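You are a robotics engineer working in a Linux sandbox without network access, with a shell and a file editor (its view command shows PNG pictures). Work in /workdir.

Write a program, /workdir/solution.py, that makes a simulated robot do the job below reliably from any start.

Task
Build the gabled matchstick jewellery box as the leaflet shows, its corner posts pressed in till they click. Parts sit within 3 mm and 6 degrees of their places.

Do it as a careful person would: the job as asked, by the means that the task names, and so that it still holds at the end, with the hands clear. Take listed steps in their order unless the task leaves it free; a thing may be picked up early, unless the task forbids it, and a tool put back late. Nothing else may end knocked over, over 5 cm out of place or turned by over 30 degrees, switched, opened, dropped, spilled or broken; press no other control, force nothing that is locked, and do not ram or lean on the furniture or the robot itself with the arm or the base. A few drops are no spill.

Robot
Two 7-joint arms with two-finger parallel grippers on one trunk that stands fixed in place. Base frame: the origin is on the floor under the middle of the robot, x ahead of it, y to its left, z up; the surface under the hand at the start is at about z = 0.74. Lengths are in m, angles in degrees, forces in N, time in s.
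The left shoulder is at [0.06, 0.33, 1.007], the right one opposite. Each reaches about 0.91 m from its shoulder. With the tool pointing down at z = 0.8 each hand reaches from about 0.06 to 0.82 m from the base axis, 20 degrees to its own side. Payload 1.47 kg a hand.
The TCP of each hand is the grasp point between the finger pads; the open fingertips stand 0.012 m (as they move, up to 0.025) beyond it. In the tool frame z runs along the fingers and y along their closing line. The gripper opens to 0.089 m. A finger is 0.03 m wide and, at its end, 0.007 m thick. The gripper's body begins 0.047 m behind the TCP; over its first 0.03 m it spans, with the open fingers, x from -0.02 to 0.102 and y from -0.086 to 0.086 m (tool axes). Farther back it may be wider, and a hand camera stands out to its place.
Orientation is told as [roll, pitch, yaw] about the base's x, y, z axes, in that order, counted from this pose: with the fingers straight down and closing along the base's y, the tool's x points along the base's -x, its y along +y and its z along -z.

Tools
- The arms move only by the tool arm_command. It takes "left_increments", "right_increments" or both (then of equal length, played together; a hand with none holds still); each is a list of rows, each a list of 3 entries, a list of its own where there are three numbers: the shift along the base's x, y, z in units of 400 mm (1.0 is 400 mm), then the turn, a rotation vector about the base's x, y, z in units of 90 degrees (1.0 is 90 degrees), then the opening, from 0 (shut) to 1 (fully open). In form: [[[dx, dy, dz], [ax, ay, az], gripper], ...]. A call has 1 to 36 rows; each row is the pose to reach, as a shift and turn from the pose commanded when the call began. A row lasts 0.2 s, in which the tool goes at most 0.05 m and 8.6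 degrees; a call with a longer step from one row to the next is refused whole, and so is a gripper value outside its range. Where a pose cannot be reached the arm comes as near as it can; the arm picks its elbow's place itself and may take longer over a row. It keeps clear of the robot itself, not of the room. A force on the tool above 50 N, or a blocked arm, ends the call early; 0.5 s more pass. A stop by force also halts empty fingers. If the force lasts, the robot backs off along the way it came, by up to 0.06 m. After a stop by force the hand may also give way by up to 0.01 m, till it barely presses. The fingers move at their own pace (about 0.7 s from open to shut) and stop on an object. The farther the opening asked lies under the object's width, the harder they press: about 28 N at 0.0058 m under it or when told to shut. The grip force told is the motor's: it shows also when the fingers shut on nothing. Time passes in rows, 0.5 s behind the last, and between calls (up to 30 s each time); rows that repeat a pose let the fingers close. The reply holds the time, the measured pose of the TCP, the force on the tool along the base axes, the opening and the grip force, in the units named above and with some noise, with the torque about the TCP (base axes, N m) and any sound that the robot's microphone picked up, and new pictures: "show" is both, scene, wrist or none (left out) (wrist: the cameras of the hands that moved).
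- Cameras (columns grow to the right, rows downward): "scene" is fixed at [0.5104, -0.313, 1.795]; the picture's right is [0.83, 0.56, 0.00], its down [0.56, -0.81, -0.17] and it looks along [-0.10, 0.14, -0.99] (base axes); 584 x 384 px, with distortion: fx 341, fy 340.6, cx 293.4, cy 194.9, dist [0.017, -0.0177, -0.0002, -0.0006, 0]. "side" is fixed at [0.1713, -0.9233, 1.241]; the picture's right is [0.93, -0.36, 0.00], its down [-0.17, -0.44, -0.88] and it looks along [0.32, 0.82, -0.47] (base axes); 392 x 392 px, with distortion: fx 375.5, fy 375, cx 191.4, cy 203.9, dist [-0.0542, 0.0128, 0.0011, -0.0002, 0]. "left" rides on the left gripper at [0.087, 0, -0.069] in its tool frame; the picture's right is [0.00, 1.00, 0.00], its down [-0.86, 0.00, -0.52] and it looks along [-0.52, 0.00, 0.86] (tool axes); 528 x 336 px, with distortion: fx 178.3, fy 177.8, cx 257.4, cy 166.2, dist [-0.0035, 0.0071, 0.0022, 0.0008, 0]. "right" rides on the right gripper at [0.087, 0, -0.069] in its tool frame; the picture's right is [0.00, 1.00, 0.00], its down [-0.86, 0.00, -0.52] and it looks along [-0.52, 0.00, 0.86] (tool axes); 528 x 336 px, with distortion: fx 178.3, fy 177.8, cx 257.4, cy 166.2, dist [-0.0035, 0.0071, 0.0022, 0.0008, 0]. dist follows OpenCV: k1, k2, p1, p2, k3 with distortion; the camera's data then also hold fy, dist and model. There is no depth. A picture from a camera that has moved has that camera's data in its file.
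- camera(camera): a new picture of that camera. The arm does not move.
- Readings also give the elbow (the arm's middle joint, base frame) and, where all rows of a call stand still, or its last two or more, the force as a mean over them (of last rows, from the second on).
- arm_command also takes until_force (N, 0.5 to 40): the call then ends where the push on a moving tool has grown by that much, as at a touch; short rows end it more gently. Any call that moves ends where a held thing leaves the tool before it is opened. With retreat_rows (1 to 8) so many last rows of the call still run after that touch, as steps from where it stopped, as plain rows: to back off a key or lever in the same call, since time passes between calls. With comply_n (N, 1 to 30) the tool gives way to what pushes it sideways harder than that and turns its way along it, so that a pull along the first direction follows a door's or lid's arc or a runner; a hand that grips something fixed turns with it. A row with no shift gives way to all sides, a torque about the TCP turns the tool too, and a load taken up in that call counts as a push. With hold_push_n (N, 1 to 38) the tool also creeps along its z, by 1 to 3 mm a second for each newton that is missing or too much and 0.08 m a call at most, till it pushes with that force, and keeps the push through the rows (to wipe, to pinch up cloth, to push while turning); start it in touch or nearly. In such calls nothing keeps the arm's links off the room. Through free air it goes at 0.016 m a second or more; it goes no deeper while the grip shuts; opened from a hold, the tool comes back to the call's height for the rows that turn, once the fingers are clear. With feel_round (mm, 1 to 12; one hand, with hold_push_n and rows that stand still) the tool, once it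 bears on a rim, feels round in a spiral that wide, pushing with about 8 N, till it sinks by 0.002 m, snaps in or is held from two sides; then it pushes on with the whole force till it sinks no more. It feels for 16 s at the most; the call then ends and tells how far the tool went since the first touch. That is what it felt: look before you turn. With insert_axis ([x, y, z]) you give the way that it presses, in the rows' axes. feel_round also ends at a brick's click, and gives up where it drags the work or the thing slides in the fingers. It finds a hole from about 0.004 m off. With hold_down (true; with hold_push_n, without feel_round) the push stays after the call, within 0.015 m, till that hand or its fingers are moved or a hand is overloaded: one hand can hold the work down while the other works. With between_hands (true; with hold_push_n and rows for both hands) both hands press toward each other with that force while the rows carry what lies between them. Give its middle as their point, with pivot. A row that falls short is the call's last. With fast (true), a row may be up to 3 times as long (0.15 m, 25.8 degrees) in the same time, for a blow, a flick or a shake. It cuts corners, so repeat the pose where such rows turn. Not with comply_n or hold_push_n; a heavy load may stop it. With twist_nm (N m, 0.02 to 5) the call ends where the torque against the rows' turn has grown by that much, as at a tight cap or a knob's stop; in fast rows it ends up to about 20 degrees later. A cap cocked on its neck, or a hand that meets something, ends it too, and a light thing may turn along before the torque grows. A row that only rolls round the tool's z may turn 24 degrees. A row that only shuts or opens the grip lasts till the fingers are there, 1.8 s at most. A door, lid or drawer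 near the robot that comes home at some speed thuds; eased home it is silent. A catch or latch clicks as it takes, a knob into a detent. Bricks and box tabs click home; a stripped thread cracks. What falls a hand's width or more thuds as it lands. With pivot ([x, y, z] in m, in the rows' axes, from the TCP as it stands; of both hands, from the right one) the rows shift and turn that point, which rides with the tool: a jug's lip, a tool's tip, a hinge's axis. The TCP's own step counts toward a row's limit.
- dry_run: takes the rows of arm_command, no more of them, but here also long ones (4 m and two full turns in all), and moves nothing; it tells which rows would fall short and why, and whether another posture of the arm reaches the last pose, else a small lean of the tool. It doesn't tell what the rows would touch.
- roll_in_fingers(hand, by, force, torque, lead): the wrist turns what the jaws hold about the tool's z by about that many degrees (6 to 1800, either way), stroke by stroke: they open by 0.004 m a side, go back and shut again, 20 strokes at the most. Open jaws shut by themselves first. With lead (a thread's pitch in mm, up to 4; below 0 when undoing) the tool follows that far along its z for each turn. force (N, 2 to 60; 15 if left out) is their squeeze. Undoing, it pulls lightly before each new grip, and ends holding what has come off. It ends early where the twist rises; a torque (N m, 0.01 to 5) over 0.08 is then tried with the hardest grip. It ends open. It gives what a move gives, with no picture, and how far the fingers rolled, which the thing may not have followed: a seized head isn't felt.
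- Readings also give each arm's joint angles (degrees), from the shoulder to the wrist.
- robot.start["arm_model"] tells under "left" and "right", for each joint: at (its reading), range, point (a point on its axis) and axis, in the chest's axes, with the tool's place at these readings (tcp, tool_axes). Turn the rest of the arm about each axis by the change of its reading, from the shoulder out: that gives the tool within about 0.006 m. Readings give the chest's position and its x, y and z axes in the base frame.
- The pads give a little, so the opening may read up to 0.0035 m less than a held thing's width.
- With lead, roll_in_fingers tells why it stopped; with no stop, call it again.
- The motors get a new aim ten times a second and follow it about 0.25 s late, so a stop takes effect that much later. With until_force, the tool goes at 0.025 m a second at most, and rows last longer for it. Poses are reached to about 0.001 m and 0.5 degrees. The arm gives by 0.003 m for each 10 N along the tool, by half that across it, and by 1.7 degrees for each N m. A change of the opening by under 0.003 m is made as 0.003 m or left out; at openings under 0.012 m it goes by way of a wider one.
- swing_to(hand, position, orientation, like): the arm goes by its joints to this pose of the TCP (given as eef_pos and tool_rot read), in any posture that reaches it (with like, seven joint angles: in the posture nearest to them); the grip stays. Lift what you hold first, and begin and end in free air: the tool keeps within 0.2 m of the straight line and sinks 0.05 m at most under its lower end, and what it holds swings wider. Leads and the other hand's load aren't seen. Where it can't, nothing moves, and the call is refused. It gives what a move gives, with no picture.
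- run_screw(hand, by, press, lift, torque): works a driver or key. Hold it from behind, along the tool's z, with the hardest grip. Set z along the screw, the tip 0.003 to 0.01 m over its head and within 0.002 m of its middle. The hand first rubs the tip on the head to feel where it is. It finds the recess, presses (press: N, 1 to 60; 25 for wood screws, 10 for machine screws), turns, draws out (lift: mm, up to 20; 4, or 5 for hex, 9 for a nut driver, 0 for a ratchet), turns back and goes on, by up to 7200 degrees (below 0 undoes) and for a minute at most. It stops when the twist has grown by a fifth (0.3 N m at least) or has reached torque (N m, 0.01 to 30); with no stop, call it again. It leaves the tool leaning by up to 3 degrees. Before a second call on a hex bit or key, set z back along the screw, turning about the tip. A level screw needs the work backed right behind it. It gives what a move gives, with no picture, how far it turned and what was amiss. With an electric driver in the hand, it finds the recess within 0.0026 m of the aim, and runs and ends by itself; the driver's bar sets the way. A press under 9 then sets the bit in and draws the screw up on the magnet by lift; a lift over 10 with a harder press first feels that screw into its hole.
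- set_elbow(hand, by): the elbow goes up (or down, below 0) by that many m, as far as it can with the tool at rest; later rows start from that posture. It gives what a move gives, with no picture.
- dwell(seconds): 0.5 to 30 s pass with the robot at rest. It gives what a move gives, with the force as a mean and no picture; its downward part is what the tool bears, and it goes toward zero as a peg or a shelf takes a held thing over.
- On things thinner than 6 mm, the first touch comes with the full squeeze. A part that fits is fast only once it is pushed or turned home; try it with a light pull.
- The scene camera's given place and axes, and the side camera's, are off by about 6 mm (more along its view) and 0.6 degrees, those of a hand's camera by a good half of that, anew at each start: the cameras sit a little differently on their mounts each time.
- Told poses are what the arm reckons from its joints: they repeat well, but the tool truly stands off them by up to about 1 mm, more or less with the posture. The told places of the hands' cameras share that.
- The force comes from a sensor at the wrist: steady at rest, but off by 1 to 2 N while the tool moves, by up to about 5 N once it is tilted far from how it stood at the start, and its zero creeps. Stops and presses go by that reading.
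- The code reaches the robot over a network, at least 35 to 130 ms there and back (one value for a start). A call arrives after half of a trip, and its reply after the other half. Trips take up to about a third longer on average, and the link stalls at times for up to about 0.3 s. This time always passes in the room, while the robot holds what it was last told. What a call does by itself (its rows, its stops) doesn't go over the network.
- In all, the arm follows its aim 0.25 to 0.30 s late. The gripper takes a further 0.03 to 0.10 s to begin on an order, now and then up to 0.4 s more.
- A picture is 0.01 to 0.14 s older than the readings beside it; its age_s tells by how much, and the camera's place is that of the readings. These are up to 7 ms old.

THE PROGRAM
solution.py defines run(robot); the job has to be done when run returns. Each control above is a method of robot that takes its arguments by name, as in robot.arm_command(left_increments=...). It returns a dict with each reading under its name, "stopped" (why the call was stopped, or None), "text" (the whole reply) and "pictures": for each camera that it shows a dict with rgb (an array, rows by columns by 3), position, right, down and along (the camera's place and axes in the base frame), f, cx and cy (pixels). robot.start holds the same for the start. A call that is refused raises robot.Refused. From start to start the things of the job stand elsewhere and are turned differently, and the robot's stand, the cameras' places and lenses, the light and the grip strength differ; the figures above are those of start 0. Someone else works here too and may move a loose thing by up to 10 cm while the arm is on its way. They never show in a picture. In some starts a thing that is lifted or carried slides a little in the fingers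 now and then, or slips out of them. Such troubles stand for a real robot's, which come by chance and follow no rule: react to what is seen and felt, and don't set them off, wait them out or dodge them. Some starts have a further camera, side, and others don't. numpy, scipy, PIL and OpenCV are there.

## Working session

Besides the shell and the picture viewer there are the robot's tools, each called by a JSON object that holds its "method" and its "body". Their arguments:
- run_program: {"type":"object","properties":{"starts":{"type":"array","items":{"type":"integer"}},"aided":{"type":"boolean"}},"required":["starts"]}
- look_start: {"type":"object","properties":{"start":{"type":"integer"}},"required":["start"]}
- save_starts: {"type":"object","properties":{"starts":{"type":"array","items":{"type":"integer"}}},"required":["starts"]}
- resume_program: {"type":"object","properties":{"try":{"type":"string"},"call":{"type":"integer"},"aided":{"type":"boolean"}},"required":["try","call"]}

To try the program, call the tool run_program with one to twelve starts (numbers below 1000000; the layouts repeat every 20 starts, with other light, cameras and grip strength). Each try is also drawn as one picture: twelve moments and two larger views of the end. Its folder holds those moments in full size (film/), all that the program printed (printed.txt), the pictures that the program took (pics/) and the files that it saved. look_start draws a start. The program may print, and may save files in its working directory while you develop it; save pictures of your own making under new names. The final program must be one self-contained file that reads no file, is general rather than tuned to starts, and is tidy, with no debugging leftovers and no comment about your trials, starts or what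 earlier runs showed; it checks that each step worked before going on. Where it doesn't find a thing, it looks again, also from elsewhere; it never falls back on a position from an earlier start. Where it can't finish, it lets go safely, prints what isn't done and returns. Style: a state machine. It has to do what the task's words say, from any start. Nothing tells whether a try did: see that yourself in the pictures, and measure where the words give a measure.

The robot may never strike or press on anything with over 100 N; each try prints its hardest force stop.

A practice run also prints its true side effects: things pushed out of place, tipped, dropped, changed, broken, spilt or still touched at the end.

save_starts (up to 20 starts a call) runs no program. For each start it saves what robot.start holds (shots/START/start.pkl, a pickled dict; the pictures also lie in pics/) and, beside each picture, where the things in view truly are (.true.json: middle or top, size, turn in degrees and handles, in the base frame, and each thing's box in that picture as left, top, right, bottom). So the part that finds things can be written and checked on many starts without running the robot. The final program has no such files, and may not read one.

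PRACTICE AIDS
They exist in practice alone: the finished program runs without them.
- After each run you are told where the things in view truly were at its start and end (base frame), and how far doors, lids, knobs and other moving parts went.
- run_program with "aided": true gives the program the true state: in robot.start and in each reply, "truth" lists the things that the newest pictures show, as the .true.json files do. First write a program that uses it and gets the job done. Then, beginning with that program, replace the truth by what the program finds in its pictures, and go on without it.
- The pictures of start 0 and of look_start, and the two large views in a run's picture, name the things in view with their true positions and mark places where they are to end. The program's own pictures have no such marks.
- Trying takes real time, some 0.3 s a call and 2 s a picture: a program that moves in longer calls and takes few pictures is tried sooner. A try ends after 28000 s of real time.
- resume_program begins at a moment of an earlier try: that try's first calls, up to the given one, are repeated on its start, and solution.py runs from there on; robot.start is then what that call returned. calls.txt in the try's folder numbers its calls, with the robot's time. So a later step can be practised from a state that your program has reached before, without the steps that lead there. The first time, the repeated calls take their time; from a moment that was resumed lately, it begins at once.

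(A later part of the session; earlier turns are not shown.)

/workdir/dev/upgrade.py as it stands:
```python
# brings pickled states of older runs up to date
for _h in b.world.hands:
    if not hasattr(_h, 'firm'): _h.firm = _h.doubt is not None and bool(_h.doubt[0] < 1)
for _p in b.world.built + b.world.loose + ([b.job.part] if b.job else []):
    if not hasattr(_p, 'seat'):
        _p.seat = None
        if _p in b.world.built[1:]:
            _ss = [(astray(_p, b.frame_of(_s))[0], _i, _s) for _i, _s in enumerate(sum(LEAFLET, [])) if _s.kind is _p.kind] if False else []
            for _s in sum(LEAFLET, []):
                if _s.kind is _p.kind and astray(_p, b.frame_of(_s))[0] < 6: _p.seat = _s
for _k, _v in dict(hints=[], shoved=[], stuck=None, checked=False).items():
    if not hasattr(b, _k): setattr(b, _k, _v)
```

```bash
cd /workdir && cat src/60_builder.py
```

```text
# --------------------------------------------------------------------------
# The state machine.
# --------------------------------------------------------------------------

SEARCH = 0.75 * np.array([(0, 0), (0, 0), (1, 0), (-1, 0), (0, 1), (0, -1), (0, 0), (1, 1), (-1, -1), (1, -1), (-1, 1),
                          (2, 0), (-2, 0), (0, 2), (0, -2)])
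CHAMFERED = (POST, DISH, CUSHION)
RACK_DEPTH = 12
MOST_HITCHES, MOST_SURVEYS, MOST_LOOKS = 24, 8, 14


class Job:
    """One part on its way to a seat or, with no seat, to a place where it is put down."""

    def __init__(self, part, plans, seat, carrier):
        self.part, self.plans = part, plans
        self.cost = sum(plan.cost for plan in plans)
        self.watchers, self.clicks = [], 0
        self.head_for(seat, carrier, plans[-1].put, part.kind.stroke if seat else RACK_DEPTH)

    def head_for(self, seat, carrier, frame, stroke):
        self.seat, self.carrier, self.place, self.stroke = seat, carrier, inverse(carrier.pose) @ frame, stroke
        self.attempts = self.hitches = 0

    @property
    def plan(self):
        return self.plans[0]

    @property
    def hand(self):
        return self.plan.hand

    @property
    def goal(self):
        return self.carrier.pose @ self.place

    @property
    def height(self):
        """How far the held part is above its place."""
        return (carry(self.hand.seen @ self.hand.in_hand, self.part.kind.middle) - carry(self.goal, self.part.kind.middle))[2]


class Builder:
    """Each state is a method that returns the next one."""

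    def __init__(self, robot):
        self.world = World(robot)
        self.steps = [list(step) for step in LEAFLET]
        self.job = self.spot = self.stuck = None
        self.banned, self.hints, self.shoved = set(), [], []
        self.hitches = self.surveys = self.looks = 0
        self.board_lost = self.checked = False

    def run(self):
        state = self.survey
        while state:
            try:
                state = state()
            except (Hitch, self.world.robot.Refused) as hitch:
                print(f"Hitch: {hitch}.")
                self.hitches += 1
                self.board_lost |= isinstance(hitch, Lost)
                state = self.recover if self.hitches < MOST_HITCHES else self.give_up

    def survey(self):
        """Looks over the whole board, from other places each time."""
        world = self.world
        self.surveys += 1
        if self.surveys > MOST_SURVEYS:
            return self.give_up
        world.find_board()
        views = world.tour((-30, 0, 30)[self.surveys % 3])
        self.board_lost = False
        world.take_stock(views, world.board.pose[:3, 3], np.array([225, 530]), range(min(self.surveys, 3)), self.likely())
        return self.survey if world.missing() and self.surveys < 2 else self.choose

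    def inspect(self):
        """Looks closely round a spot for the parts that are missing, and whether those on the lid have moved."""
        world = self.world
        self.looks += 1
        if self.looks > MOST_LOOKS:
            return self.give_up
        views = world.close_ups(self.spot)
        for _ in range(2 if views else 0):
            world.take_stock(views, self.spot, np.array([135, 135]), (1, 2), self.likely())
            if not self.unseat(views):
                break
        return self.survey if world.missing() else self.choose

    def likely(self):
        """Where missing parts are looked for first: where they last were, and in the seats that are next."""
        seats = self.next_seats() if self.world.built else []
        return self.hints + [Part(seat.kind, self.frame_of(seat)) for seat in seats]

    def next_seats(self):
        return next((step for step in self.steps if step), [])

    def unseat(self, views):
        """Takes the first step whose part on the lid has left its seat as undone, and all later ones."""
        world = self.world
        for part in world.built[1:]:
            if part.seat.carrier is BASE or np.linalg.norm((part.middle - self.spot)[:2]) > 135:
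                continue
            before = part.pose
            share, count = world.refit(part, views, [before])
            if count > 15 and (share < 0.35 or not self.sits(part, part.seat, 3)):
                print(f"The {part.kind.name} has left its place.")
                undone = [other for other in world.built[1:] if other is part or other.seat.step > part.seat.step]
                for other in undone:
                    world.built.remove(other)
                    self.steps[other.seat.step].append(other.seat)
                self.hints = self.hints + undone
                return True
            part.pose = before
        return False

    def sits(self, part, seat, tolerance):
        distance, angle = astray(part, self.frame_of(seat))
        return distance < tolerance and angle < 2 * tolerance

    def accept(self, part, seat):
        """Counts a part as built in."""
        if seat.carrier is BASE and part.kind is not LID:
            part.pose = self.frame_of(seat)
        else:
            part.pose = min(part.pose @ part.kind.likes, key=lambda frame: gap(frame, self.frame_of(seat))[1])
        part.seat = seat
        self.world.loose.remove(part)
        self.world.built.append(part)
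        self.steps[seat.step].remove(seat)
        self.banned.clear()
        self.job, self.hints = None, []
        return self.choose

    def choose(self):
        """Picks the next part, its seat, the hand and the grip."""
        world, seats = self.world, self.next_seats()
        if not seats:
            return self.finish if self.checked else self.check
        parts = [part for part in world.loose if any(part.kind is seat.kind for seat in seats)]
        if not parts or not world.built:
            return self.survey
        for part, seat in itertools.product(parts, seats):
            if part.vague:
                return self.doubt(part)
            if part.kind is seat.kind and part.kind is not POST and self.sits(part, seat, 2.8):
                return self.accept(part, seat)
        seats = sorted(seats, key=lambda seat: (seat.kind is CUSHION, -self.frame_of(seat)[0, 3]))
        strays = [part for part in parts if not part.flat or gap(part.pose, world.built[0].pose)[0] < 130]
        strays.sort(key=lambda part: -part.middle[2])
        offers = [[(part, seat) for seat in seats if seat.kind is part.kind] for part in strays]
        offers += [[(part, seat) for part in parts if part.kind is seat.kind and part not in strays] for seat in seats]
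        for pairs in filter(None, offers):
            self.job = self.job_for(pairs, direct) or self.detour(pairs)
            if self.job:
                self.job.part.pose = self.job.plan.pick
                self.checked = False
                return self.approach
        self.stuck = strays or parts
        return self.shove

    def doubt(self, part):
        """Forgets where a part lies, so that it is looked for anew."""
        self.world.loose.remove(part)
        self.spot, self.job = part.middle, None
        self.hints = self.hints[-2:] + [part]
        return self.inspect

    def shove(self):
        """Pushes a part that cannot be gripped where it lies to where there is more room round it."""
        world = self.world
        self.banned.clear()
        for part in self.stuck:
            tried = [way for middle, way in self.shoved if np.linalg.norm(middle - part.middle) < 20]
            ways = shoves(world.hands, part, world.relief(part, ()), world.board, tried)
            for hand, start, end, joints, shift in itertools.islice(ways, 8):
                world.make_way(hand)
                hand.set_opening(0)
                if world.hover(hand, raised(start, 25), joints):
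                    TRACE("shove", hand.name, part.kind.name, part.middle, shift, start[:3, 2])
                    self.shoved.append((part.middle, unit(shift)))
                    world.push(hand, part, start, end)
                    return self.doubt(part)
        self.shoved.clear()
        return self.doubt(self.stuck[0])

    def carrier_of(self, seat):
        return next(part for part in self.world.built if part.kind is seat.carrier)

    def frame_of(self, seat):
        return self.carrier_of(seat).pose @ seat.place

    def berths(self, part, seat, spaces):
        relief = self.world.relief(part, spaces)
        return (Berth(part.kind, part.pose, relief, 35, not part.level),
                Berth(part.kind, self.frame_of(seat), relief, part.kind.stroke + 20))

    def job_for(self, pairs, planner):
        """The cheapest job that brings one of these parts to its seat, well away from the leaflet if it can."""
        for spaces in ((LEAFLET_SPACE,), ()):
            options = [(part, planner(self.world.hands, *self.berths(part, seat, spaces), self.banned), seat)
                       for part, seat in pairs]
            jobs = [Job(part, plans, seat, self.carrier_of(seat)) for part, plans, seat in options if plans]
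            if jobs:
                return min(jobs, key=lambda job: job.cost)
        return None

    def detour(self, pairs):
        """A job for a part that lies awkwardly: to be put down on the way, to change hands, or both."""
        jobs = [self.stopover(*pairs[0], direct)]
        if jobs[0] is None or jobs[0].cost > 11:
            jobs.append(self.job_for(pairs[:1], relay))
        return min(filter(None, jobs), key=lambda job: job.cost, default=None) or self.stopover(*pairs[0], relay)

    def stopover(self, part, seat, planner):
        hands = self.world.hands
        source, target = self.berths(part, seat, ())
        for frame in itertools.chain(self.world.empty_racks(part), free_places(part.kind, source.around)):
            stop = Berth(part.kind, frame, source.around, 35)
            plans = direct(hands, source, stop, self.banned)
            if plans and planner(hands, stop, target, ()):
                return Job(part, plans, None, self.world.board)
        return None

    def approach(self):
        """Brings the open fingers over the part and checks that it is still there."""
        world, part, plan, hand = self.world, self.job.part, self.job.plan, self.job.hand
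        world.make_way(hand)
        hand.set_opening(plan.pick_opening)
        if not world.hover(hand, standing_off(part, part.pose @ plan.grip), plan.pick_joints):
            self.banned.add(plan.key)
            return self.choose
        views = world.look([hand])[0]
        before, racks = part.pose, world.rack_of(part)
        spread = FLAT / 6 if racks else FLAT / 2 if part.flat else FREE / (4, 4, 20, 4, 4, 4)
        share = confirm(views, [part] + racks, world.scene, spread, (5, 3, 2))
        colours = gain(views, part, world.scene)
        TRACE("pick", views, part, share, before, colours)
        if share + 0.5 * colours > 0.65 and astray(part, before)[0] < 5:
            return self.grasp
        part.pose = before
        return self.grasp if self.looks > 1 and colours > -0.1 else self.doubt(part)

    def grasp(self):
        """Goes down round the part, closes and lifts it."""
        world, job, part, plan, hand = self.world, self.job, self.job.part, self.job.plan, self.job.hand
        tool = inverse(hand.shift) @ part.pose @ plan.grip
        above = standing_off(part, tool)
        self.banned.add(plan.key)
        if not hand.glide(raised(above, max(hand.aim[2, 3] - above[2, 3] - 3, 0)), above, tool, stride=4.5, rest=1,
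                          until_force=7):
            raise Hitch(f"the fingers met something beside the {part.kind.name}")
        hand.hold(part, plan, part.flat and plan.width < BROAD)
        self.banned.remove(plan.key)
        world.loose.remove(part)
        for other in world.loose:
            other.vague |= not other.flat and part.kind.holds(carry(inverse(part.pose) @ other.pose, other.kind.skin), 6).any()
        plan.pick, job.clicks = part.pose, hand.clicks
        hand.glide(pose(upward(part.kind, part.pose) * 16) @ hand.aim, stride=4, until_force=20)
        return self.hand_over if len(job.plans) > 1 else self.carry

    def hand_over(self):
        """Holds the part out for the other hand, which takes it on."""
        world, job, (first, second) = self.world, self.job, self.job.plans
        giver, taker, part = first.hand, second.hand, job.part
        if not world.travel(giver, first.put @ first.grip, first.put_joints, world.relief()):
            raise Hitch(f"there is no way to hold the {part.kind.name} out")
        giver.shift = taker.shift = np.eye(4)
        part.pose = giver.tool @ giver.in_hand @ inverse(first.put) @ second.pick
        tool = part.pose @ second.grip
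        ready = tool @ placed(z=-RELAY_BACK)
        taker.set_opening(second.pick_opening)
        if not world.travel(taker, ready, taker.chain.solve(ready, second.pick_joints)[0][0], world.relief()):
            raise Hitch(f"the other hand cannot get to the {part.kind.name}")
        giver.settle()
        taker.glide(tool @ placed(z=-45), stride=20)
        try:
            if not taker.glide(tool, stride=4.5, rest=1, until_force=5):
                raise Hitch(f"the other hand met the {part.kind.name}")
            taker.hold(part, second, False)
        except Hitch:
            taker.glide(ready, stride=15)
            raise
        job.plans = [second]
        job.clicks = taker.clicks
        giver.let_go(first.put_opening)
        giver.glide(giver.aim @ placed(z=-RELAY_BACK), stride=15)
        return self.carry

    def carry(self):
        """Takes the part to above its place and brings the other camera there."""
        world, job, hand = self.world, self.job, self.job.hand
        over = raised(job.goal, job.stroke + 10) @ inverse(hand.in_hand)
        if gap(world.cleared(hand, over), hand.tool)[0] > 25:
            world.make_way(hand)
            if not world.hover(hand, over, job.plan.put_joints):
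                raise Hitch(f"there is no way over for the {job.part.kind.name}")
        job.watchers = [hand] + [world.other(hand)] * world.watch(hand, job.goal, job.attempts > 0)
        return self.align

    def align(self):
        """Brings the part just over the mouth of its place, a little to one side if it did not go in before."""
        world, job, hand, kind = self.world, self.job, self.job.hand, self.job.part.kind
        for look in range(4):
            world.measure_load(hand, job.watchers, job.carrier, look == 0 and job.attempts % 5 == 1)
            offset = turn(EZ * np.degrees(np.arctan2(*job.carrier.pose[1::-1, 0]))) @ np.r_[SEARCH[job.attempts], 0]
            mouth = pose(offset) @ raised(job.goal, job.stroke + 2.5)
            miss = np.abs(job.part.corners - carry(mouth, kind.corners)).max(0)
            if miss[:2].max() > 0.35 or miss[2] > 1.5:
                tool = hand.tool_for(mouth)
                if hand.aim[2, 3] > tool[2, 3] + 6:
                    hand.glide(raised(tool, hand.aim[2, 3] - tool[2, 3]))
                    if not hand.glide(raised(tool, 6), stride=4.5, until_force=6):
                        raise Hitch(f"the {kind.name} met something over its place")
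                hand.poise(tool)
            if miss.max() < 2.5:
                break
        return self.insert

    def sink(self):
        """Lowers the part, feeling its way at the mouth and near the bottom; True if it rests in its place."""
        job, hand = self.job, self.job.hand
        steps = itertools.chain((4, 2, 3), itertools.repeat(3))
        while job.height > -4:
            before = job.height
            if 12 < before < job.stroke - 5:
                free = hand.lower(before - 4, 4, until_force=8, comply_n=3, rest=1)
            else:
                free = hand.lower(next(steps), 1, rest=1, until_force=8)
            TRACE("insert", hand, job.height)
            if not free or hand.touching or job.height > before - 0.2:
                break
        return job.height < min(max(job.stroke / 2, 2), 15) + 12 * (job.seat is None and job.attempts > 4)

    def insert(self):
        """Lowers the part into its place; if it sticks, eases it in or lifts it for another attempt."""
        job, hand = self.job, self.job.hand
        hand.tare()
        home = self.sink()
        if job.part.kind in CHAMFERED or job.height < job.stroke - 8:
            for options in (dict(comply_n=3), dict(feel_round=2.5))[:1 + (job.part.kind in CHAMFERED)]:
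                if not home:
                    before = job.height
                    hand.bear_down(10, 8, **options)
                    hand.ease()
                    TRACE("insert", hand, job.height)
                    home = job.height < before - 2.5 and self.sink()
        if home:
            return self.release
        hand.withdraw(job.stroke + 4 - job.height + max(hand.force[2], 0) / 2)
        job.attempts += 1
        if job.attempts == len(SEARCH):
            job.hitches = 3
            raise Hitch(f"the {job.part.kind.name} did not go in")
        return self.carry if job.attempts % 6 == 0 else self.align

    def release(self):
        """Lets go and lifts the hand clear."""
        world, job, hand = self.world, self.job, self.job.hand
        hand.ease()
        world.loose.append(job.part)
        hand.let_go(job.plan.put_opening)
        world.lift_clear(hand)
        if job.seat is None:
            return self.doubt(job.part)
        return self.press if job.part.kind is POST and hand.clicks == job.clicks else self.verify

    def press(self):
        """Presses on the top of the post with the shut fingertips till it clicks."""
        job, hand = self.job, self.job.hand
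        tips = gripper(0).tips @ hand.seen[:3, :3].T
        lowest = tips[tips[:, 2] < tips[:, 2].min() + 2.5].mean(0)
        tool = inverse(hand.shift) @ pose(carry(job.goal, EZ * POST.high[2]) - lowest, hand.seen[:3, :3])
        hand.glide(raised(tool, max(hand.aim[2, 3] - tool[2, 3], 15)), opening=0, rest=2)
        hand.tare()
        if not hand.glide(raised(tool, 5), stride=3, rest=1, until_force=5):
            raise Hitch("the post is not in its socket")
        for _ in range(16):
            hand.lower(6 if hand.force[2] < 25 else 3, 1.5, comply_n=3)
            TRACE("press", hand.force, hand.tool[2, 3] - tool[2, 3])
            if hand.clicks > job.clicks or hand.force[2] > 40 or hand.tool[2, 3] < tool[2, 3] - 4:
                break
        self.world.lift_clear(hand)
        if hand.clicks == job.clicks:
            raise Hitch("the post did not click")
        return self.verify

    def verify(self):
        """Checks that the part sits in its seat."""
        world, job, part = self.world, self.job, self.job.part
        views = world.look(job.watchers)[0]
        share, _ = world.refit(part, views, [job.goal, part.pose, raised(job.goal, 4), raised(job.goal, job.stroke)])
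        TRACE("verify", views, part, share, job.goal, 0)
        if part.kind is not POST and (share < 0.3 or not self.sits(part, job.seat, 2.4)):
            raise Hitch(f"the {part.kind.name} does not sit in its place")
        self.looks = 0
        return self.accept(part, job.seat)

    def check(self):
        """Looks the finished box over."""
        self.spot, self.checked = self.carrier_of(LEAFLET[-1][0]).middle, True
        return self.inspect

    def recover(self):
        """After a hitch: goes on with a part that is still held, or puts it back; else looks for it."""
        world, job = self.world, self.job
        for hand in world.hands:
            hand.settle()
            hand.tare()
        if job is None:
            return self.survey
        hand, part = job.hand, job.part
        if hand.holding:
            job.hitches += 1
            if job.hitches > 2 and job.seat is None:
                return self.abandon
            if job.hitches > 2 or len(job.plans) > 1:
                self.banned.add(job.plan.key)
                job.plan.put_joints, job.plan.put_opening, job.plans = job.plan.pick_joints, job.plan.pick_opening, [job.plan]
                job.head_for(None, world.board, job.plan.pick, RACK_DEPTH)
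            world.lift_clear(hand)
            return self.carry
        if hand.load:
            hand.let_go(job.plan.pick_opening)
            world.loose.append(part)
        world.lift_clear(hand)
        if self.board_lost:
            return self.survey
        return self.doubt(part) if part in world.loose else self.choose

    def abandon(self):
        """Sets a held part down on whatever lies beneath it."""
        world, hand, part = self.world, self.job.hand, self.job.part
        hand.lower(hand.tool[2, 3] - TABLE_HEIGHT, 4.5, until_force=4)
        world.loose.append(part)
        hand.let_go(self.job.plan.pick_opening)
        world.lift_clear(hand)
        return self.doubt(part)

    def give_up(self):
        """Lets go safely and tells what is not done."""
        try:
            if self.job and self.job.hand.holding:
                self.abandon()
            self.finish()
        except (Hitch, self.world.robot.Refused) as hitch:
            print(f"Hitch: {hitch}.")
        print("Not done:", ", ".join(seat.kind.name for step in self.steps for seat in step) or "the last check")

    def finish(self):
        """Takes the hands clear."""
        for hand in self.world.hands:
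            self.world.make_way(hand)


def run(robot):
    Builder(robot).run()
```

```bash
cd /workdir && cat dev/trace.py dev/drops.py dev/show.py dev/replay.py; for s in 30 36 38 22; do echo == $s; grep -n "Hitch\|DROP\|Not done" runs/024_start$s/log.txt | head -40; tail -1 runs/024_start$s/log.txt; done
```

```text
# ---- development only ----
import time, pickle, os, sys
np.set_printoptions(precision=2, suppress=True, linewidth=200)
_T0 = time.time(); _N = [0]; _LOG = open('log.txt', 'w', buffering=1); _CALLS = [0]
def LOG(*a): print(*a, file=_LOG)
def _extra(text):
    return [l for l in text.split('\n') if not any(k in l for k in ('_eef_pos', '_tool_rot', '_contact_force', '_moment', '_width', '_grasp_force', '_joint angles', '_elbow', 'chest ', 'clock:', 'joints allow', 'mean force'))]
def _overlay(view, matches, part, scale=3):
    im = cv2.resize(view.rgb.astype(np.uint8)[:, :, ::-1], None, fx=scale, fy=scale, interpolation=cv2.INTER_CUBIC)
    for m in matches:
        if m['view'] is not view: continue
        r, _, P = misfit(m); pl = view.project(P)[0]
        a = (view.pixels(pl) + 0.5) * scale - 0.5
        for p, w, rr in zip(a, m['weight'], r):
            col = (255, 0, 255) if w < 0.3 else ((255, 255, 0) if m['body'] is not part else (0, 255, 0)) if abs(rr) < 0.9 else (0, 255, 255)
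            cv2.circle(im, tuple(np.round(p * 16).astype(int)), 16, col, -1, cv2.LINE_AA, 4)
    c = view.pixels(view.project(part.middle)[0]) * scale
    x0 = int(np.clip(c[0] - 300, 0, im.shape[1] - 600)); y0 = int(np.clip(c[1] - 250, 0, im.shape[0] - 500))
    return im[y0:y0 + 500, x0:x0 + 600]
def _save(tag, views, matches, part):
    _N[0] += 1
    name = '%03d_%s.jpg' % (_N[0], tag); cv2.imwrite(name, np.hstack([_overlay(v, matches, part) for v in views])); return name
_TRUTH = {}
_NAMES = {'cushion': 'ring cushion', 'dish': 'earring dish', 'lid': 'lid board', 'gable': 'gable end', 'post': 'corner post'}
def _true(part):
    ts = [t for t in _TRUTH.get('last', []) if t['name'] == _NAMES.get(part.kind.name, part.kind.name)]
    if not ts: return ''
    t = min(ts, key=lambda t: np.linalg.norm(np.array(t['centre']) * 1000 - part.middle))
    if np.linalg.norm(np.array(t['centre']) * 1000 - part.middle) > 40: return ''
    return 'true-seen %s tilt %s' % ((np.array(t['centre']) * 1000 - part.middle).round(1), t['tilt'])
def TRACE(tag, *a):
    B = _TRUTH['builder']
    if isinstance(tag, Kind):
        if a[1] > 0.4 and 'VERBOSE' in globals(): LOG('      find', tag.name, 'merit %.2f share %.2f gain %.2f' % a[:3], a[3].middle.round(1), 'up', a[3].pose[2, :3])
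    elif tag in ('pick', 'verify'):
        views, part, share, ref, col = a
        ms = [m for m in (match_edges(v, part, B.world.scene + v.hands, 2, 3) for v in views) if m]
        LOG('   ', tag, part.kind.name, 'share %.2f col %.2f' % (share, col), 'off', part.middle - carry(ref, part.kind.middle), turn_of(part.pose[:3, :3] @ ref[:3, :3].T), 'shift', B.job.hand.seen[:3, 3] - B.job.hand.tool[:3, 3], _true(part), _save(tag, views, ms, part))
    elif tag == 'measure':
        views, part, ms, slide = a; job = B.job
        LOG('    measure', 'share %.2f n %d' % support(ms, part), 'slide', slide.step.round(1), 'off', part.middle - carry(job.goal, part.kind.middle), turn_of(part.pose[:3, :3] @ job.goal[:3, :3].T), _true(part), _save(tag, views, ms, part))
    elif tag == 'insert':
        h = a[0]
        LOG('    insert h %.2f' % a[1], 'F', h.force, 'M', (h.wrench - h.zero)[3:], 'lat', ((h.seen @ h.in_hand)[:3, 3] - B.job.goal[:3, 3])[:2])
    elif tag == 'closed':
        LOG('    closed w %.1f' % a[0].width, 'F', a[0].force, 'before', step_of(a[1]), 'after', step_of(a[2]))
    else:
        LOG('   ', tag, *a)
class _Spy:
    def __init__(self, robot): self._r = robot; self.start = robot.start; self.Refused = robot.Refused
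    def __getattr__(self, name):
        f = getattr(self._r, name)
        def call(**k):
            try: r = f(**k)
            except self._r.Refused as e:
                LOG('      REFUSED', name, str(e)[:200]); raise
            _CALLS[0] += 1
            if name == 'swing_to' and np.abs(np.array(r[k['hand'] + '_joint angles']) - k['like']).max() > 15: LOG('      #%d SWINGDEV' % _CALLS[0], k['hand'], np.round(k['like']), np.round(r[k['hand'] + '_joint angles']))
            if r.get('truth'): _TRUTH['last'] = r['truth']
            ex = _extra(r['text']) if name != 'camera' else ''
            if ex or r['stopped']: LOG('      #%d' % _CALLS[0], name, (r['stopped'] or '')[:70], str([e for e in ex if e != r['stopped']])[:200])
            return r
        return call
def _shared():
    d = {k: v for k, v in globals().items() if isinstance(v, Shape)}
    d.update({'rack_' + k: v.rack for k, v in list(d.items()) if isinstance(v, Kind) and v.rack})
    d.update({'seat%d_%d' % (i, j): s for i, st in enumerate(LEAFLET) for j, s in enumerate(st)})
    d.update({'class_' + k: v for k, v in globals().items() if isinstance(v, type) and v.__module__ == Builder.__module__})
    d['robot'] = _TRUTH['robot']
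    return d
def _dump(b, name):
    ids = {id(v): k for k, v in _shared().items()}
    class P(pickle.Pickler):
        def persistent_id(self, o): return ids.get(id(o))
    for h in b.world.hands: h.reply = {k: h.reply[k] for k in ('text', 'stopped')}
    os.makedirs('st', exist_ok=True)
    with open('st/%d_%s.pkl' % (_CALLS[0], name), 'wb') as f: P(f).dump(b)
def _load(path):
    d = _shared()
    class U(pickle.Unpickler):
        def persistent_load(self, k): return d[k]
    return U(open(path, 'rb')).load()
def _wrap(name):
    f = getattr(Builder, name)
    def g(self):
        j = self.job
        info = ''
        if name == 'approach':
            ln = lambda t: np.degrees(np.arccos(np.clip(-t[2, 2], -1, 1)))
            info = '%s %s cost %.1f lean %.0f/%.0f w %.0f open %.0f/%.0f at %s to %s' % (j.part.kind.name, j.hand.name, j.plan.cost, ln(j.plan.pick @ j.plan.grip), ln(j.plan.put @ j.plan.grip), j.plan.width, j.plan.pick_opening, j.plan.put_opening, j.part.middle.round(0), j.goal[:3, 3].round(0))
        if name == 'align': info = 'watchers %d' % len(j.watchers)
        if name == 'approach' and len(j.plans) > 1: info += ' RELAY'
        if name == 'approach' and j.seat is None: info += ' STOP'
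        LOG('#%d %.0fs' % (_CALLS[0], time.time() - _T0), name, info)
        _dump(self, name)
        try: return f(self)
        except Hitch as e:
            LOG('    HITCH', e); raise
    g.__name__ = name
    setattr(Builder, name, g)
for _n in 'survey shove check inspect choose approach grasp hand_over abandon carry align enter insert press release verify finish recover give_up'.split():
    if hasattr(Builder, _n): _wrap(_n)
def run(robot):
    _TRUTH['robot'] = _Spy(robot)
    if 'RESUME' in globals():
        b = _load(RESUME); exec(open('/workdir/dev/upgrade.py').read(), globals(), dict(b=b)); n, state = os.path.basename(RESUME)[:-4].split('_', 1)
        _CALLS[0] = int(n); real = getattr(b, state)
        def first():
            del b.survey
            return real
        b.survey = first
    else:
        b = Builder(_TRUTH['robot'])
    _TRUTH['builder'] = b
    if 'SETUP' in globals(): SETUP(b)
    b.run()
    LOG('END #%d %.0fs' % (_CALLS[0], time.time() - _T0), 'left', [s.kind.name for st in b.steps for s in st])
    print('END #%d %.0fs' % (_CALLS[0], time.time() - _T0), 'hitches', b.hitches, 'left', len([s for st in b.steps for s in st]))
# dev only: lets parts fall early in the carry, to exercise the recovery
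import zlib, resource
DROP_RATE = {POST: 0.06, DISH: 0.1, CUSHION: 0.2, LONG_WALL: 0.45, END_WALL: 0.4, LID: 0.3, GABLE: 0.45, ROOF: 0.3, RIDGE: 0.7, FINIAL: 0.35}
MOST_HITCHES, MOST_SURVEYS = 60, 14
_RNG = np.random.default_rng(zlib.crc32(os.getcwd().encode()))
_ARM = {}
_carry0, _glide0, _swing0 = Builder.carry, Hand.glide, Hand.swing
def _let_fall(hand, toward):
    _ARM.clear()
    step = toward[:3, 3] - hand.aim[:3, 3]
    step = step * min(1, 25 / max(np.linalg.norm(step), 1))
    LOG('    INJECT drop of', hand.load.kind.name, 'at', carry(hand.seen @ hand.in_hand, hand.load.kind.middle).round(0), 'moving', step.round(0))
    load, hand.load = hand.load, None
    _glide0(hand, pose(step) @ hand.aim, opening=min(hand.load_width + 14, 89), stride=13, rest=1)
    _glide0(hand, opening=0, rest=1)
    hand.load = load
    hand.check_load()
    LOG('    (still held)')
def _glide(self, *goals, **k):
    if _ARM.get('hand') is self and self.load and goals:
        far = gap(self.aim, goals[-1])[0]
        if far > _ARM['left']:
            _glide0(self, pose((goals[-1][:3, 3] - self.aim[:3, 3]) * _ARM['left'] / far) @ self.aim)
            _let_fall(self, goals[-1])
        elif _ARM: _ARM['left'] -= far
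    return _glide0(self, *goals, **k)
def _swing(self, goal, joints):
    if _ARM.get('hand') is self and self.load:
        far = gap(self.aim, goal)[0]
        if far > _ARM['left']:
            q = self.joints + (joints - self.joints) * _ARM['left'] / far
            nxt = self.chain.forward(q + (joints - self.joints) * 0.1)[0][0]
            _swing0(self, self.chain.forward(q)[0][0], q)
            _let_fall(self, nxt)
        elif _ARM: _ARM['left'] -= far
    return _swing0(self, goal, joints)
def _carry(self):
    j = self.job
    if not hasattr(j, 'diced'):
        j.diced = True
        n = _TRUTH.setdefault('drops', {}).get(j.part.kind, 0)
        if _RNG.random() < DROP_RATE[j.part.kind] / (1 + 2 * n):
            _TRUTH['drops'][j.part.kind] = n + 1
            _ARM.update(hand=j.hand, left=_RNG.exponential(90) + 10)
    try: return _carry0(self)
    finally:
        _ARM.clear(); LOG('      rss', resource.getrusage(resource.RUSAGE_SELF).ru_maxrss // 1024) if j.part.kind in (LID, FINIAL) else None
_carry.__name__ = 'carry'
Builder.carry, Hand.glide, Hand.swing = _carry, _glide, _swing
# show.py RUN CALL [CALL...]: the pictures taken up to these calls, with the believed loose parts drawn in
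exec(open('/workdir/dev/replay.py').read())
run=sys.argv[1]; sh=shots(run); ims=[]
for a in sys.argv[2:]:
    k=max(k for k in sh if k<=int(a)); print(k,sh[k])
    ims.append(cv2.resize(cv2.imread(sh[k]),None,fx=float(os.environ.get('S',1.5)),fy=float(os.environ.get('S',1.5)),interpolation=cv2.INTER_CUBIC))
tile(ims,2)
# offline access to the states and pictures of a dev run
exec(open('/workdir/dev/core.py').read())
import os
class FakeRobot:
    class Refused(Exception): pass
def _shared():
    d = {k: v for k, v in globals().items() if isinstance(v, Shape)}
    d.update({'rack_' + k: v.rack for k, v in list(d.items()) if isinstance(v, Kind) and v.rack})
    d.update({'seat%d_%d' % (i, j): s for i, st in enumerate(LEAFLET) for j, s in enumerate(st)})
    d.update({'class_' + k: v for k, v in globals().items() if isinstance(v, type)})
    d['robot'] = FakeRobot()
    return d
def states(run): return sorted((int(f.split('_')[0]), f[:-4].split('_',1)[1]) for f in os.listdir(f'/workdir/runs/{run}/st'))
def state(run, n, name):
    d = _shared()
    class U(pickle.Unpickler):
        def persistent_load(self, k): return d[k]
    b = U(open(f'/workdir/runs/{run}/st/{n}_{name}.pkl', 'rb')).load()
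    exec(open('/workdir/dev/upgrade.py').read(), globals(), dict(b=b))
    return b
def shots(run):
    fs=[f for f in sorted(glob.glob(f'/workdir/runs/{run}/pics/*.png'),key=lambda f:int(os.path.basename(f).split('_')[0])) if '/000_' not in f]
    cam=[int(l.split()[0]) for l in open(f'/workdir/runs/{run}/calls.txt') if l.split()[-1]=='camera']
    return dict(zip(cam[-len(fs):],fs))
def views_at(b, files):
    w=b.world; vs=[]
    for f in files:
        h=[h for h in w.hands if h.name in f][0]
        v=View(loadpic(f),h.mount); h.tool=v.told@inverse(h.camera); vs.append((h,v))
    for h,v in vs:
        v.hands=[Body(gripper(g.width).from_camera if g is h else gripper(g.width),g.tool) for g in w.hands]
    return [h for h,v in vs],[v for h,v in vs]
== 30
END #885 2916s left ['end wall', 'lid', 'gable', 'gable', 'roof panel', 'roof panel', 'ridge', 'finial', 'finial']
== 36
END #1242 3462s left ['roof panel', 'ridge', 'finial', 'finial']
== 38
END #944 2782s left ['long wall', 'end wall', 'end wall', 'lid', 'gable', 'gable', 'roof panel', 'roof panel', 'ridge', 'finial', 'finial']
== 22
END #603 1700s left ['long wall', 'end wall', 'end wall', 'lid', 'gable', 'gable', 'roof panel', 'roof panel', 'ridge', 'finial', 'finial']
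```

```bash
cd /workdir && grep -n "INJECT\|HITCH" runs/024_start30/log.txt | cut -c1-160; n=$(grep -n "INJECT drop of end wall" runs/024_start30/log.txt | tail -1 | cut -d: -f1); tail -n +$n runs/024_start30/log.txt | cut -c1-190 | head -90
```

```text
262:    INJECT drop of end wall at [614. 183. 897.] moving [  8. -23.   5.]
264:    HITCH the end wall has left the fingers
    INJECT drop of end wall at [614. 183. 897.] moving [  8. -23.   5.]
      #612 arm_command  ['heard: thud']
    HITCH the end wall has left the fingers
#613 1780s recover 
#617 1786s inspect 
#628 1807s choose 
#628 1832s shove 
    shove left end wall [670.22 173.79 759.83] [-180.    0.    0.] [ 0.  0. -1.]
      #636 arm_command stopped in row 7 (left hand): the force on the tool changed by as much []
#639 1882s inspect 
#650 1908s choose 
#650 1933s shove 
    shove left end wall [661.08 173.77 753.95] [-12.99   7.5    0.  ] [ 0.  0. -1.]
      #658 arm_command stopped in row 5 (left hand): the force on the tool changed by as much []
#660 1972s inspect 
#672 1997s choose 
#672 2016s shove 
    shove left end wall [660.75 174.63 753.84] [-12.99  -7.5    0.  ] [ 0.  0. -1.]
      #679 arm_command stopped in row 4 (left hand): the force on the tool changed by as much []
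#681 2059s inspect 
#693 2085s choose 
#693 2104s shove 
    shove left end wall [661.72 174.4  753.77] [12.99  7.5   0.  ] [ 0.17 -0.3  -0.94]
      #699 arm_command stopped in row 4 (left hand): the force on the tool changed by as much []
#701 2141s inspect 
#712 2161s choose 
#712 2181s shove 
    shove left end wall [661.77 174.59 753.46] [15.  0.  0.] [ 0.  0. -1.]
#721 2222s inspect 
#733 2245s choose 
#733 2272s shove 
#733 2273s inspect 
#743 2310s choose 
#743 2325s shove 
    shove left end wall [672.19 171.96 753.31] [-7.5  12.99  0.  ] [ 0.17 -0.3  -0.94]
      #750 arm_command stopped in row 5 (left hand): the force on the tool changed by as much []
#752 2371s inspect 
#763 2389s choose 
#763 2407s shove 
    shove left end wall [670.79 168.12 753.62] [-10.61 -10.61   0.  ] [ 0.  0. -1.]
      #770 arm_command stopped in row 4 (left hand): the force on the tool changed by as much []
#772 2447s inspect 
#783 2473s choose 
#783 2488s shove 
    shove left end wall [670.17 168.17 753.45] [-25.98  15.     0.  ] [ 0.  0. -1.]
      #790 arm_command stopped in row 7 (left hand): the force on the tool changed by as much []
#792 2527s inspect 
#804 2549s choose 
#804 2566s shove 
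    shove left end wall [661.98 175.43 753.66] [12.99  7.5   0.  ] [ 0.17 -0.3  -0.94]
      #810 arm_command stopped in row 4 (left hand): the force on the tool changed by as much []
#812 2600s inspect 
#823 2622s choose 
#823 2639s shove 
    shove left end wall [662.38 175.39 753.55] [15.  0.  0.] [ 0.  0. -1.]
#832 2680s inspect 
#844 2707s choose 
#844 2724s shove 
#844 2726s inspect 
#854 2765s choose 
#854 2786s shove 
    shove left end wall [673.77 172.54 753.55] [-10.61  10.61   0.  ] [ 0.  0. -1.]
#863 2829s inspect 
#875 2853s choose 
#875 2876s shove 
    shove left end wall [663.09 175.74 753.74] [12.99  7.5   0.  ] [ 0.17 -0.3  -0.94]
      #881 arm_command stopped in row 4 (left hand): the force on the tool changed by as much []
#883 2912s inspect 
#883 2912s give_up 
#883 2912s finish 
END #885 2916s left ['end wall', 'lid', 'gable', 'gable', 'roof panel', 'roof panel', 'ridge', 'finial', 'finial']
```

```bash
cd /workdir && python dev/show.py 024_start30 622 625 647 669 730 741
```

```text
622 /workdir/runs/024_start30/pics/674_left.png
625 /workdir/runs/024_start30/pics/677_left.png
647 /workdir/runs/024_start30/pics/701_left.png
668 /workdir/runs/024_start30/pics/722_left.png
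729 /workdir/runs/024_start30/pics/786_left.png
739 /workdir/runs/024_start30/pics/796_left.png
```

View /workdir/v/a.png

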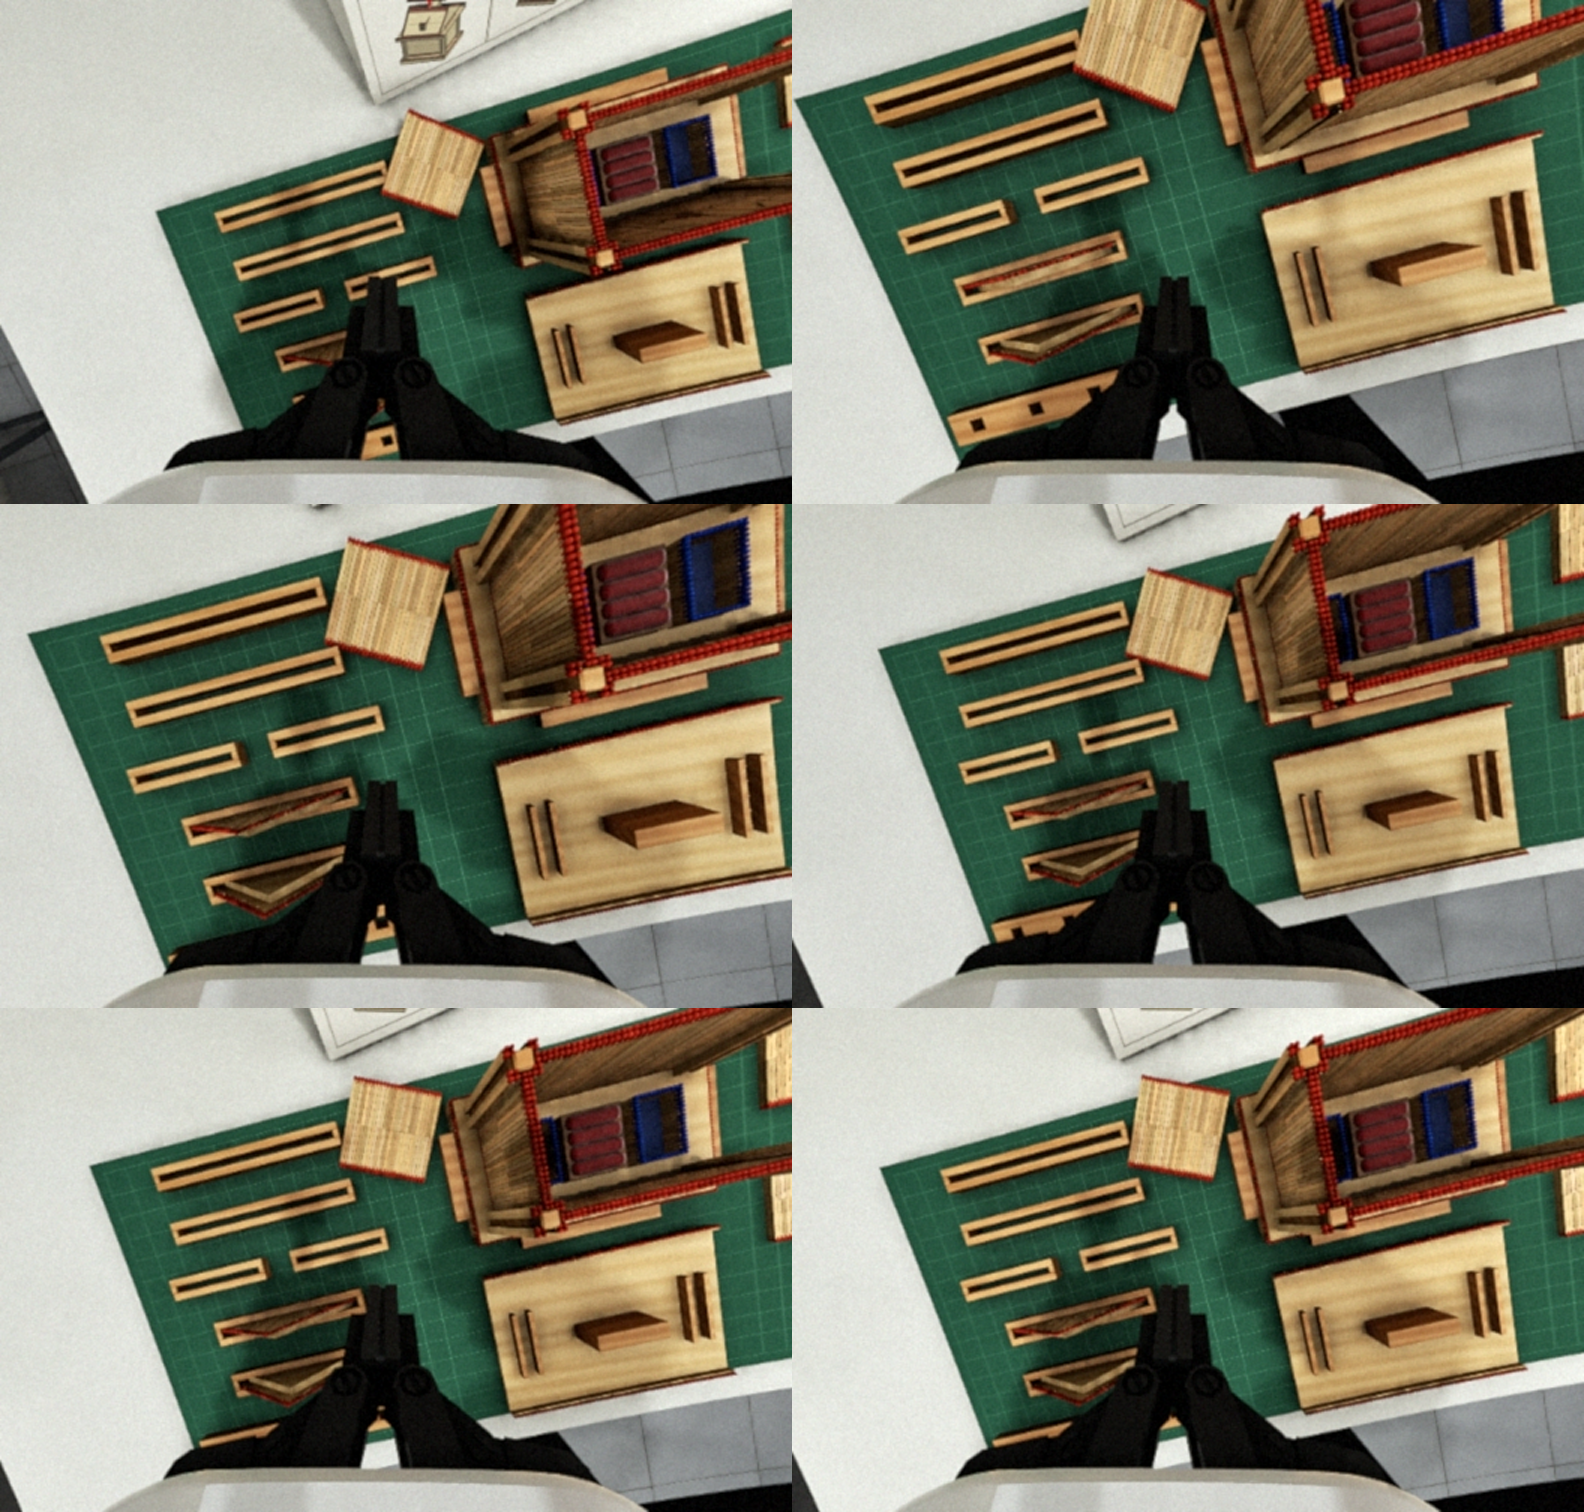

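```bash
cd /workdir && cat /tmp/dbg.py; cat dev/restbench.py; cat dev/dry.py; cat dev/core.py; cat dev/upgrade.py; ls runs/024_start30/st | sort -n | tail -40 | tr '\n' ' '
```

```text
exec(open('/workdir/dev/dropsim.py').read().split("if __name__")[0])
run,name=sys.argv[1:3]; kind=KINDS[name]
rests=pickle.load(open(f'/workdir/dev/rests/{run}_{name}.pkl','rb'))
for k in map(int,sys.argv[3:]):
    extra,i,f=rests[k]; b=world_at(run,kind,extra); w=b.world; part=w.loose[i]; part.pose=f
    src,tgt=b.berths(part,b.next_seats()[0],())
    print(k,'corners',(carry(f,np.array([[0,0,0],[0,0,74.6],[74.4,0,37],[-74.4,0,37]]))-w.board.pose[:3,3]).round().tolist())
    print('  others',[(p.kind.name,(p.middle-w.board.pose[:3,3]).round().tolist()) for p in w.loose if p is not part and np.linalg.norm(p.middle-part.middle)<100])
    li,g=np.nonzero(src.usable); print('  usable',len(g),'leans',np.unique(src.leans[li,g].round(-1),return_counts=True))
    tools=src.frames[li]@src.grips.tools[g]; pl=src.play(tools,src.grips.widths[g]); print('  play',np.unique(src.leans[li,g][pl>0].round(-1),return_counts=True))
    ways=src.rate(w.hands,np.unique(g),95); print('  ways',len(ways),sorted(round(v[0]+src.grips.costs[key[1]],1) for key,v in ways.items())[:5])
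    for fr in w.empty_racks(part):
        st=Berth(kind,fr,src.around,35); gs=np.array(sorted({g for _,g in ways}),int); th=st.rate(w.hands,gs,95); print('  rack',len(th),'common',len(set(th)&set(ways)))
# restbench.py RUN kind[:a-b]...  what the planner makes of simulated drops
exec(open('/workdir/dev/dropsim.py').read().split("if __name__")[0])
run=sys.argv[1]
for arg in sys.argv[2:]:
    name,_,sel=arg.partition(':'); kind=KINDS[name]
    rests=pickle.load(open(f'/workdir/dev/rests/{run}_{name}.pkl','rb')); tally={}
    for k,(extra,i,f) in enumerate(rests):
        if f is None or sel and str(k) not in sel.split(','): continue
        b=world_at(run,kind,extra); part=b.world.loose[i]; old=part.pose; part.pose=f
        if astray(part,old)[0]<2 and astray(part,old)[1]<3: tally['back']=tally.get('back',0)+1; continue
        t=time.time(); nxt=b.choose(); job=b.job; res=nxt.__name__
        if res=='approach':
            res=('other ' if job.part is not part else '')+('stop' if job.seat is None else 'relay' if len(job.plans)>1 else 'direct')
            info=' | '.join('%s w%.0f c%.1f lean %.0f/%.0f'%(p.hand.name,p.width,p.cost,lean(p.pick@p.grip),lean(p.put@p.grip)) for p in job.plans)
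        elif res=='shove':
            s=next((s for p in b.stuck for s in shoves(b.world.hands,p,b.world.relief(p,()),b.world.board,[])),None); info=str(s and s[-1].round())
            if s is None: res='NOTHING'
        else: info=''
        tally[res]=tally.get(res,0)+1
        if res not in ('direct','other direct') or sel or job.part is not part and not part.flat: print(name,k,(part.middle-b.world.board.pose[:3,3]).round(),'up',f[2,:3],'%.0fs'%(time.time()-t),res,info,flush=True)
    print('==',name,tally,flush=True)
# an ideal robot for replaying the moves of a state offline
exec(open('/workdir/dev/replay.py').read())
MOVES=[]
def _glide(self,*goals,opening=None,**k):
    if opening is not None: self.opening=self.width=float(opening) if not self.load else self.width
    for g in goals:
        q=self.chain.solve(g,self.joints)[0][0]; MOVES.append((self,'glide',self.joints,q,self.outline())); self.joints=q; self.tool=self.aim=g
    return True
def _swing(self,g,q):
    MOVES.append((self,'swing',self.joints,q,self.outline())); self.joints=q; self.tool=self.aim=g
Hand.glide,Hand.swing,Hand.settle=_glide,_swing,lambda s:None
def report(w,bodies=None):
    rel=Relief(bodies) if bodies else w.relief(spaces=())
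    for h,kind,a,b,out in MOVES:
        path=np.linspace(a,b,60); tools=h.chain.forward(path)[0]
        c=rel.under(tools,out,3); ca=rel.under_arm(h.chain,path)
        print(h.name,kind,tools[0,:3,3].round(0),'->',tools[-1,:3,3].round(0),'dq',(b-a).round(0),'clear %.0f at %d; arm %.0f at %d'%(c.min(),c.argmin(),ca.min(),ca.argmin()))
    MOVES.clear()
import glob,json,sys,pickle,time
def TRACE(*a): pass
for _f in sorted(glob.glob('/workdir/src/*.py')):
    exec(compile(open(_f).read(),_f,'exec'))
np.set_printoptions(precision=2,suppress=True,linewidth=170)
def loadpic(path):
    c=json.load(open(path.replace('.png','.json')))
    c['rgb']=cv2.imread(path)[:,:,::-1].copy()
    return c
def overlay(view,matches,scale=3,crop=None,found=True):
    im=cv2.resize(view.rgb.astype(np.uint8)[:,:,::-1],None,fx=scale,fy=scale,interpolation=cv2.INTER_CUBIC)
    for m in matches:
        if m['view'] is not view: continue
        r,_,P=misfit(m);pl=view.project(P)[0]
        a=(view.pixels(pl)+0.5)*scale-0.5;b=(view.pixels(pl-r[:,None]*m['normal'])+0.5)*scale-0.5
        for p,q,w,rr in zip(a,b,m['weight'],r):
            col=(255,0,255) if w<0.3 else (255,255,0) if abs(rr)<0.9 else (0,255,255)
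            cv2.circle(im,tuple(np.round(p*16).astype(int)),16,col,-1,cv2.LINE_AA,4)
            if w>=0.3 and found: cv2.line(im,tuple(np.round(p*16).astype(int)),tuple(np.round(q*16).astype(int)),col,1,cv2.LINE_AA,4)
    if crop: im=im[int(crop[1]*scale):int(crop[3]*scale),int(crop[0]*scale):int(crop[2]*scale)]
    return im
def render(view,bodies,step=1):
    H,W=view.rgb.shape[:2]
    u,v=np.meshgrid(np.arange(0,W,step),np.arange(0,H,step))
    K=np.array([[view.scale[0],0,view.centre[0]],[0,view.scale[1],view.centre[1]],[0,0,1]])
    pl=cv2.undistortPoints(np.c_[u.ravel(),v.ravel()].astype(float)[:,None],K,view.dist).reshape(u.shape+(2,))*view.f
    return draw(view,pl,bodies)[0].astype(np.uint8)[:,:,::-1]
def tile(ims,cols,out='/workdir/v/a.png'):
    H=max(i.shape[0] for i in ims);W=max(i.shape[1] for i in ims)
    ims=[cv2.copyMakeBorder(np.ascontiguousarray(i),0,H-i.shape[0],0,W-i.shape[1],0) for i in ims]
    while len(ims)%cols: ims.append(np.zeros_like(ims[0]))
    cv2.imwrite(out,np.vstack([np.hstack(ims[r:r+cols]) for r in range(0,len(ims),cols)]))
def unproj(view,uv):
    K=np.array([[view.scale[0],0,view.centre[0]],[0,view.scale[1],view.centre[1]],[0,0,1]])
    return cv2.undistortPoints(np.array(uv,float).reshape(-1,1,2),K,view.dist).reshape(-1,2)*view.f
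def onplane(view,uv,axis,val):
    d=view.rays(unproj(view,uv));return view.eye+d*((val-view.eye[axis])/d[:,axis])[:,None]
def tri(obs):
    A=np.zeros((3,3));b=np.zeros(3)
    for v,uv in obs:
        d=unit(v.rays(unproj(v,uv))[0]);M=np.eye(3)-np.outer(d,d);A+=M;b+=M@v.eye
    return np.linalg.solve(A,b)
def ortho(view,frame,xr,yr,res):
    xs=np.arange(xr[0],xr[1],res);ys=np.arange(yr[1],yr[0],-res)
    X,Y=np.meshgrid(xs,ys);P=carry(frame,np.stack([X,Y,0*X],-1))
    im=np.clip(view.colours(view.project(P)[0]),0,255).astype(np.uint8)[:,:,::-1].copy()
    st=5 if res<0.12 else 10 if res<0.3 else 20
    for x in np.arange(np.ceil(xr[0]/st)*st,xr[1],st):
        c=int(round((x-xr[0])/res));cv2.line(im,(c,0),(c,8),(255,255,0));cv2.putText(im,'%d'%x,(c-8,20),0,0.35,(255,255,0),1)
        for y in np.arange(np.ceil(yr[0]/st)*st,yr[1],st): cv2.circle(im,(c,int(round((yr[1]-y)/res))),1,(255,255,0),-1)
    for y in np.arange(np.ceil(yr[0]/st)*st,yr[1],st):
        r=int(round((yr[1]-y)/res));cv2.line(im,(0,r),(8,r),(255,255,0));cv2.putText(im,'%d'%y,(10,r+4),0,0.35,(255,255,0),1)
    return im
# brings pickled states of older runs up to date
for _h in b.world.hands:
    if not hasattr(_h, 'firm'): _h.firm = _h.doubt is not None and bool(_h.doubt[0] < 1)
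for _p in b.world.built + b.world.loose + ([b.job.part] if b.job else []):
    if not hasattr(_p, 'seat'):
        _p.seat = None
        if _p in b.world.built[1:]:
            _ss = [(astray(_p, b.frame_of(_s))[0], _i, _s) for _i, _s in enumerate(sum(LEAFLET, [])) if _s.kind is _p.kind] if False else []
            for _s in sum(LEAFLET, []):
                if _s.kind is _p.kind and astray(_p, b.frame_of(_s))[0] < 6: _p.seat = _s
for _k, _v in dict(hints=[], shoved=[], stuck=None, checked=False).items():
    if not hasattr(b, _k): setattr(b, _k, _v)
650_shove.pkl 660_inspect.pkl 672_choose.pkl 672_shove.pkl 681_inspect.pkl 693_choose.pkl 693_shove.pkl 701_inspect.pkl 712_choose.pkl 712_shove.pkl 721_inspect.pkl 733_choose.pkl 733_inspect.pkl 733_shove.pkl 743_choose.pkl 743_shove.pkl 752_inspect.pkl 763_choose.pkl 763_shove.pkl 772_inspect.pkl 783_choose.pkl 783_shove.pkl 792_inspect.pkl 804_choose.pkl 804_shove.pkl 812_inspect.pkl 823_choose.pkl 823_shove.pkl 832_inspect.pkl 844_choose.pkl 844_inspect.pkl 844_shove.pkl 854_choose.pkl 854_shove.pkl 863_inspect.pkl 875_choose.pkl 875_shove.pkl 883_finish.pkl 883_give_up.pkl 883_inspect.pkl 
```

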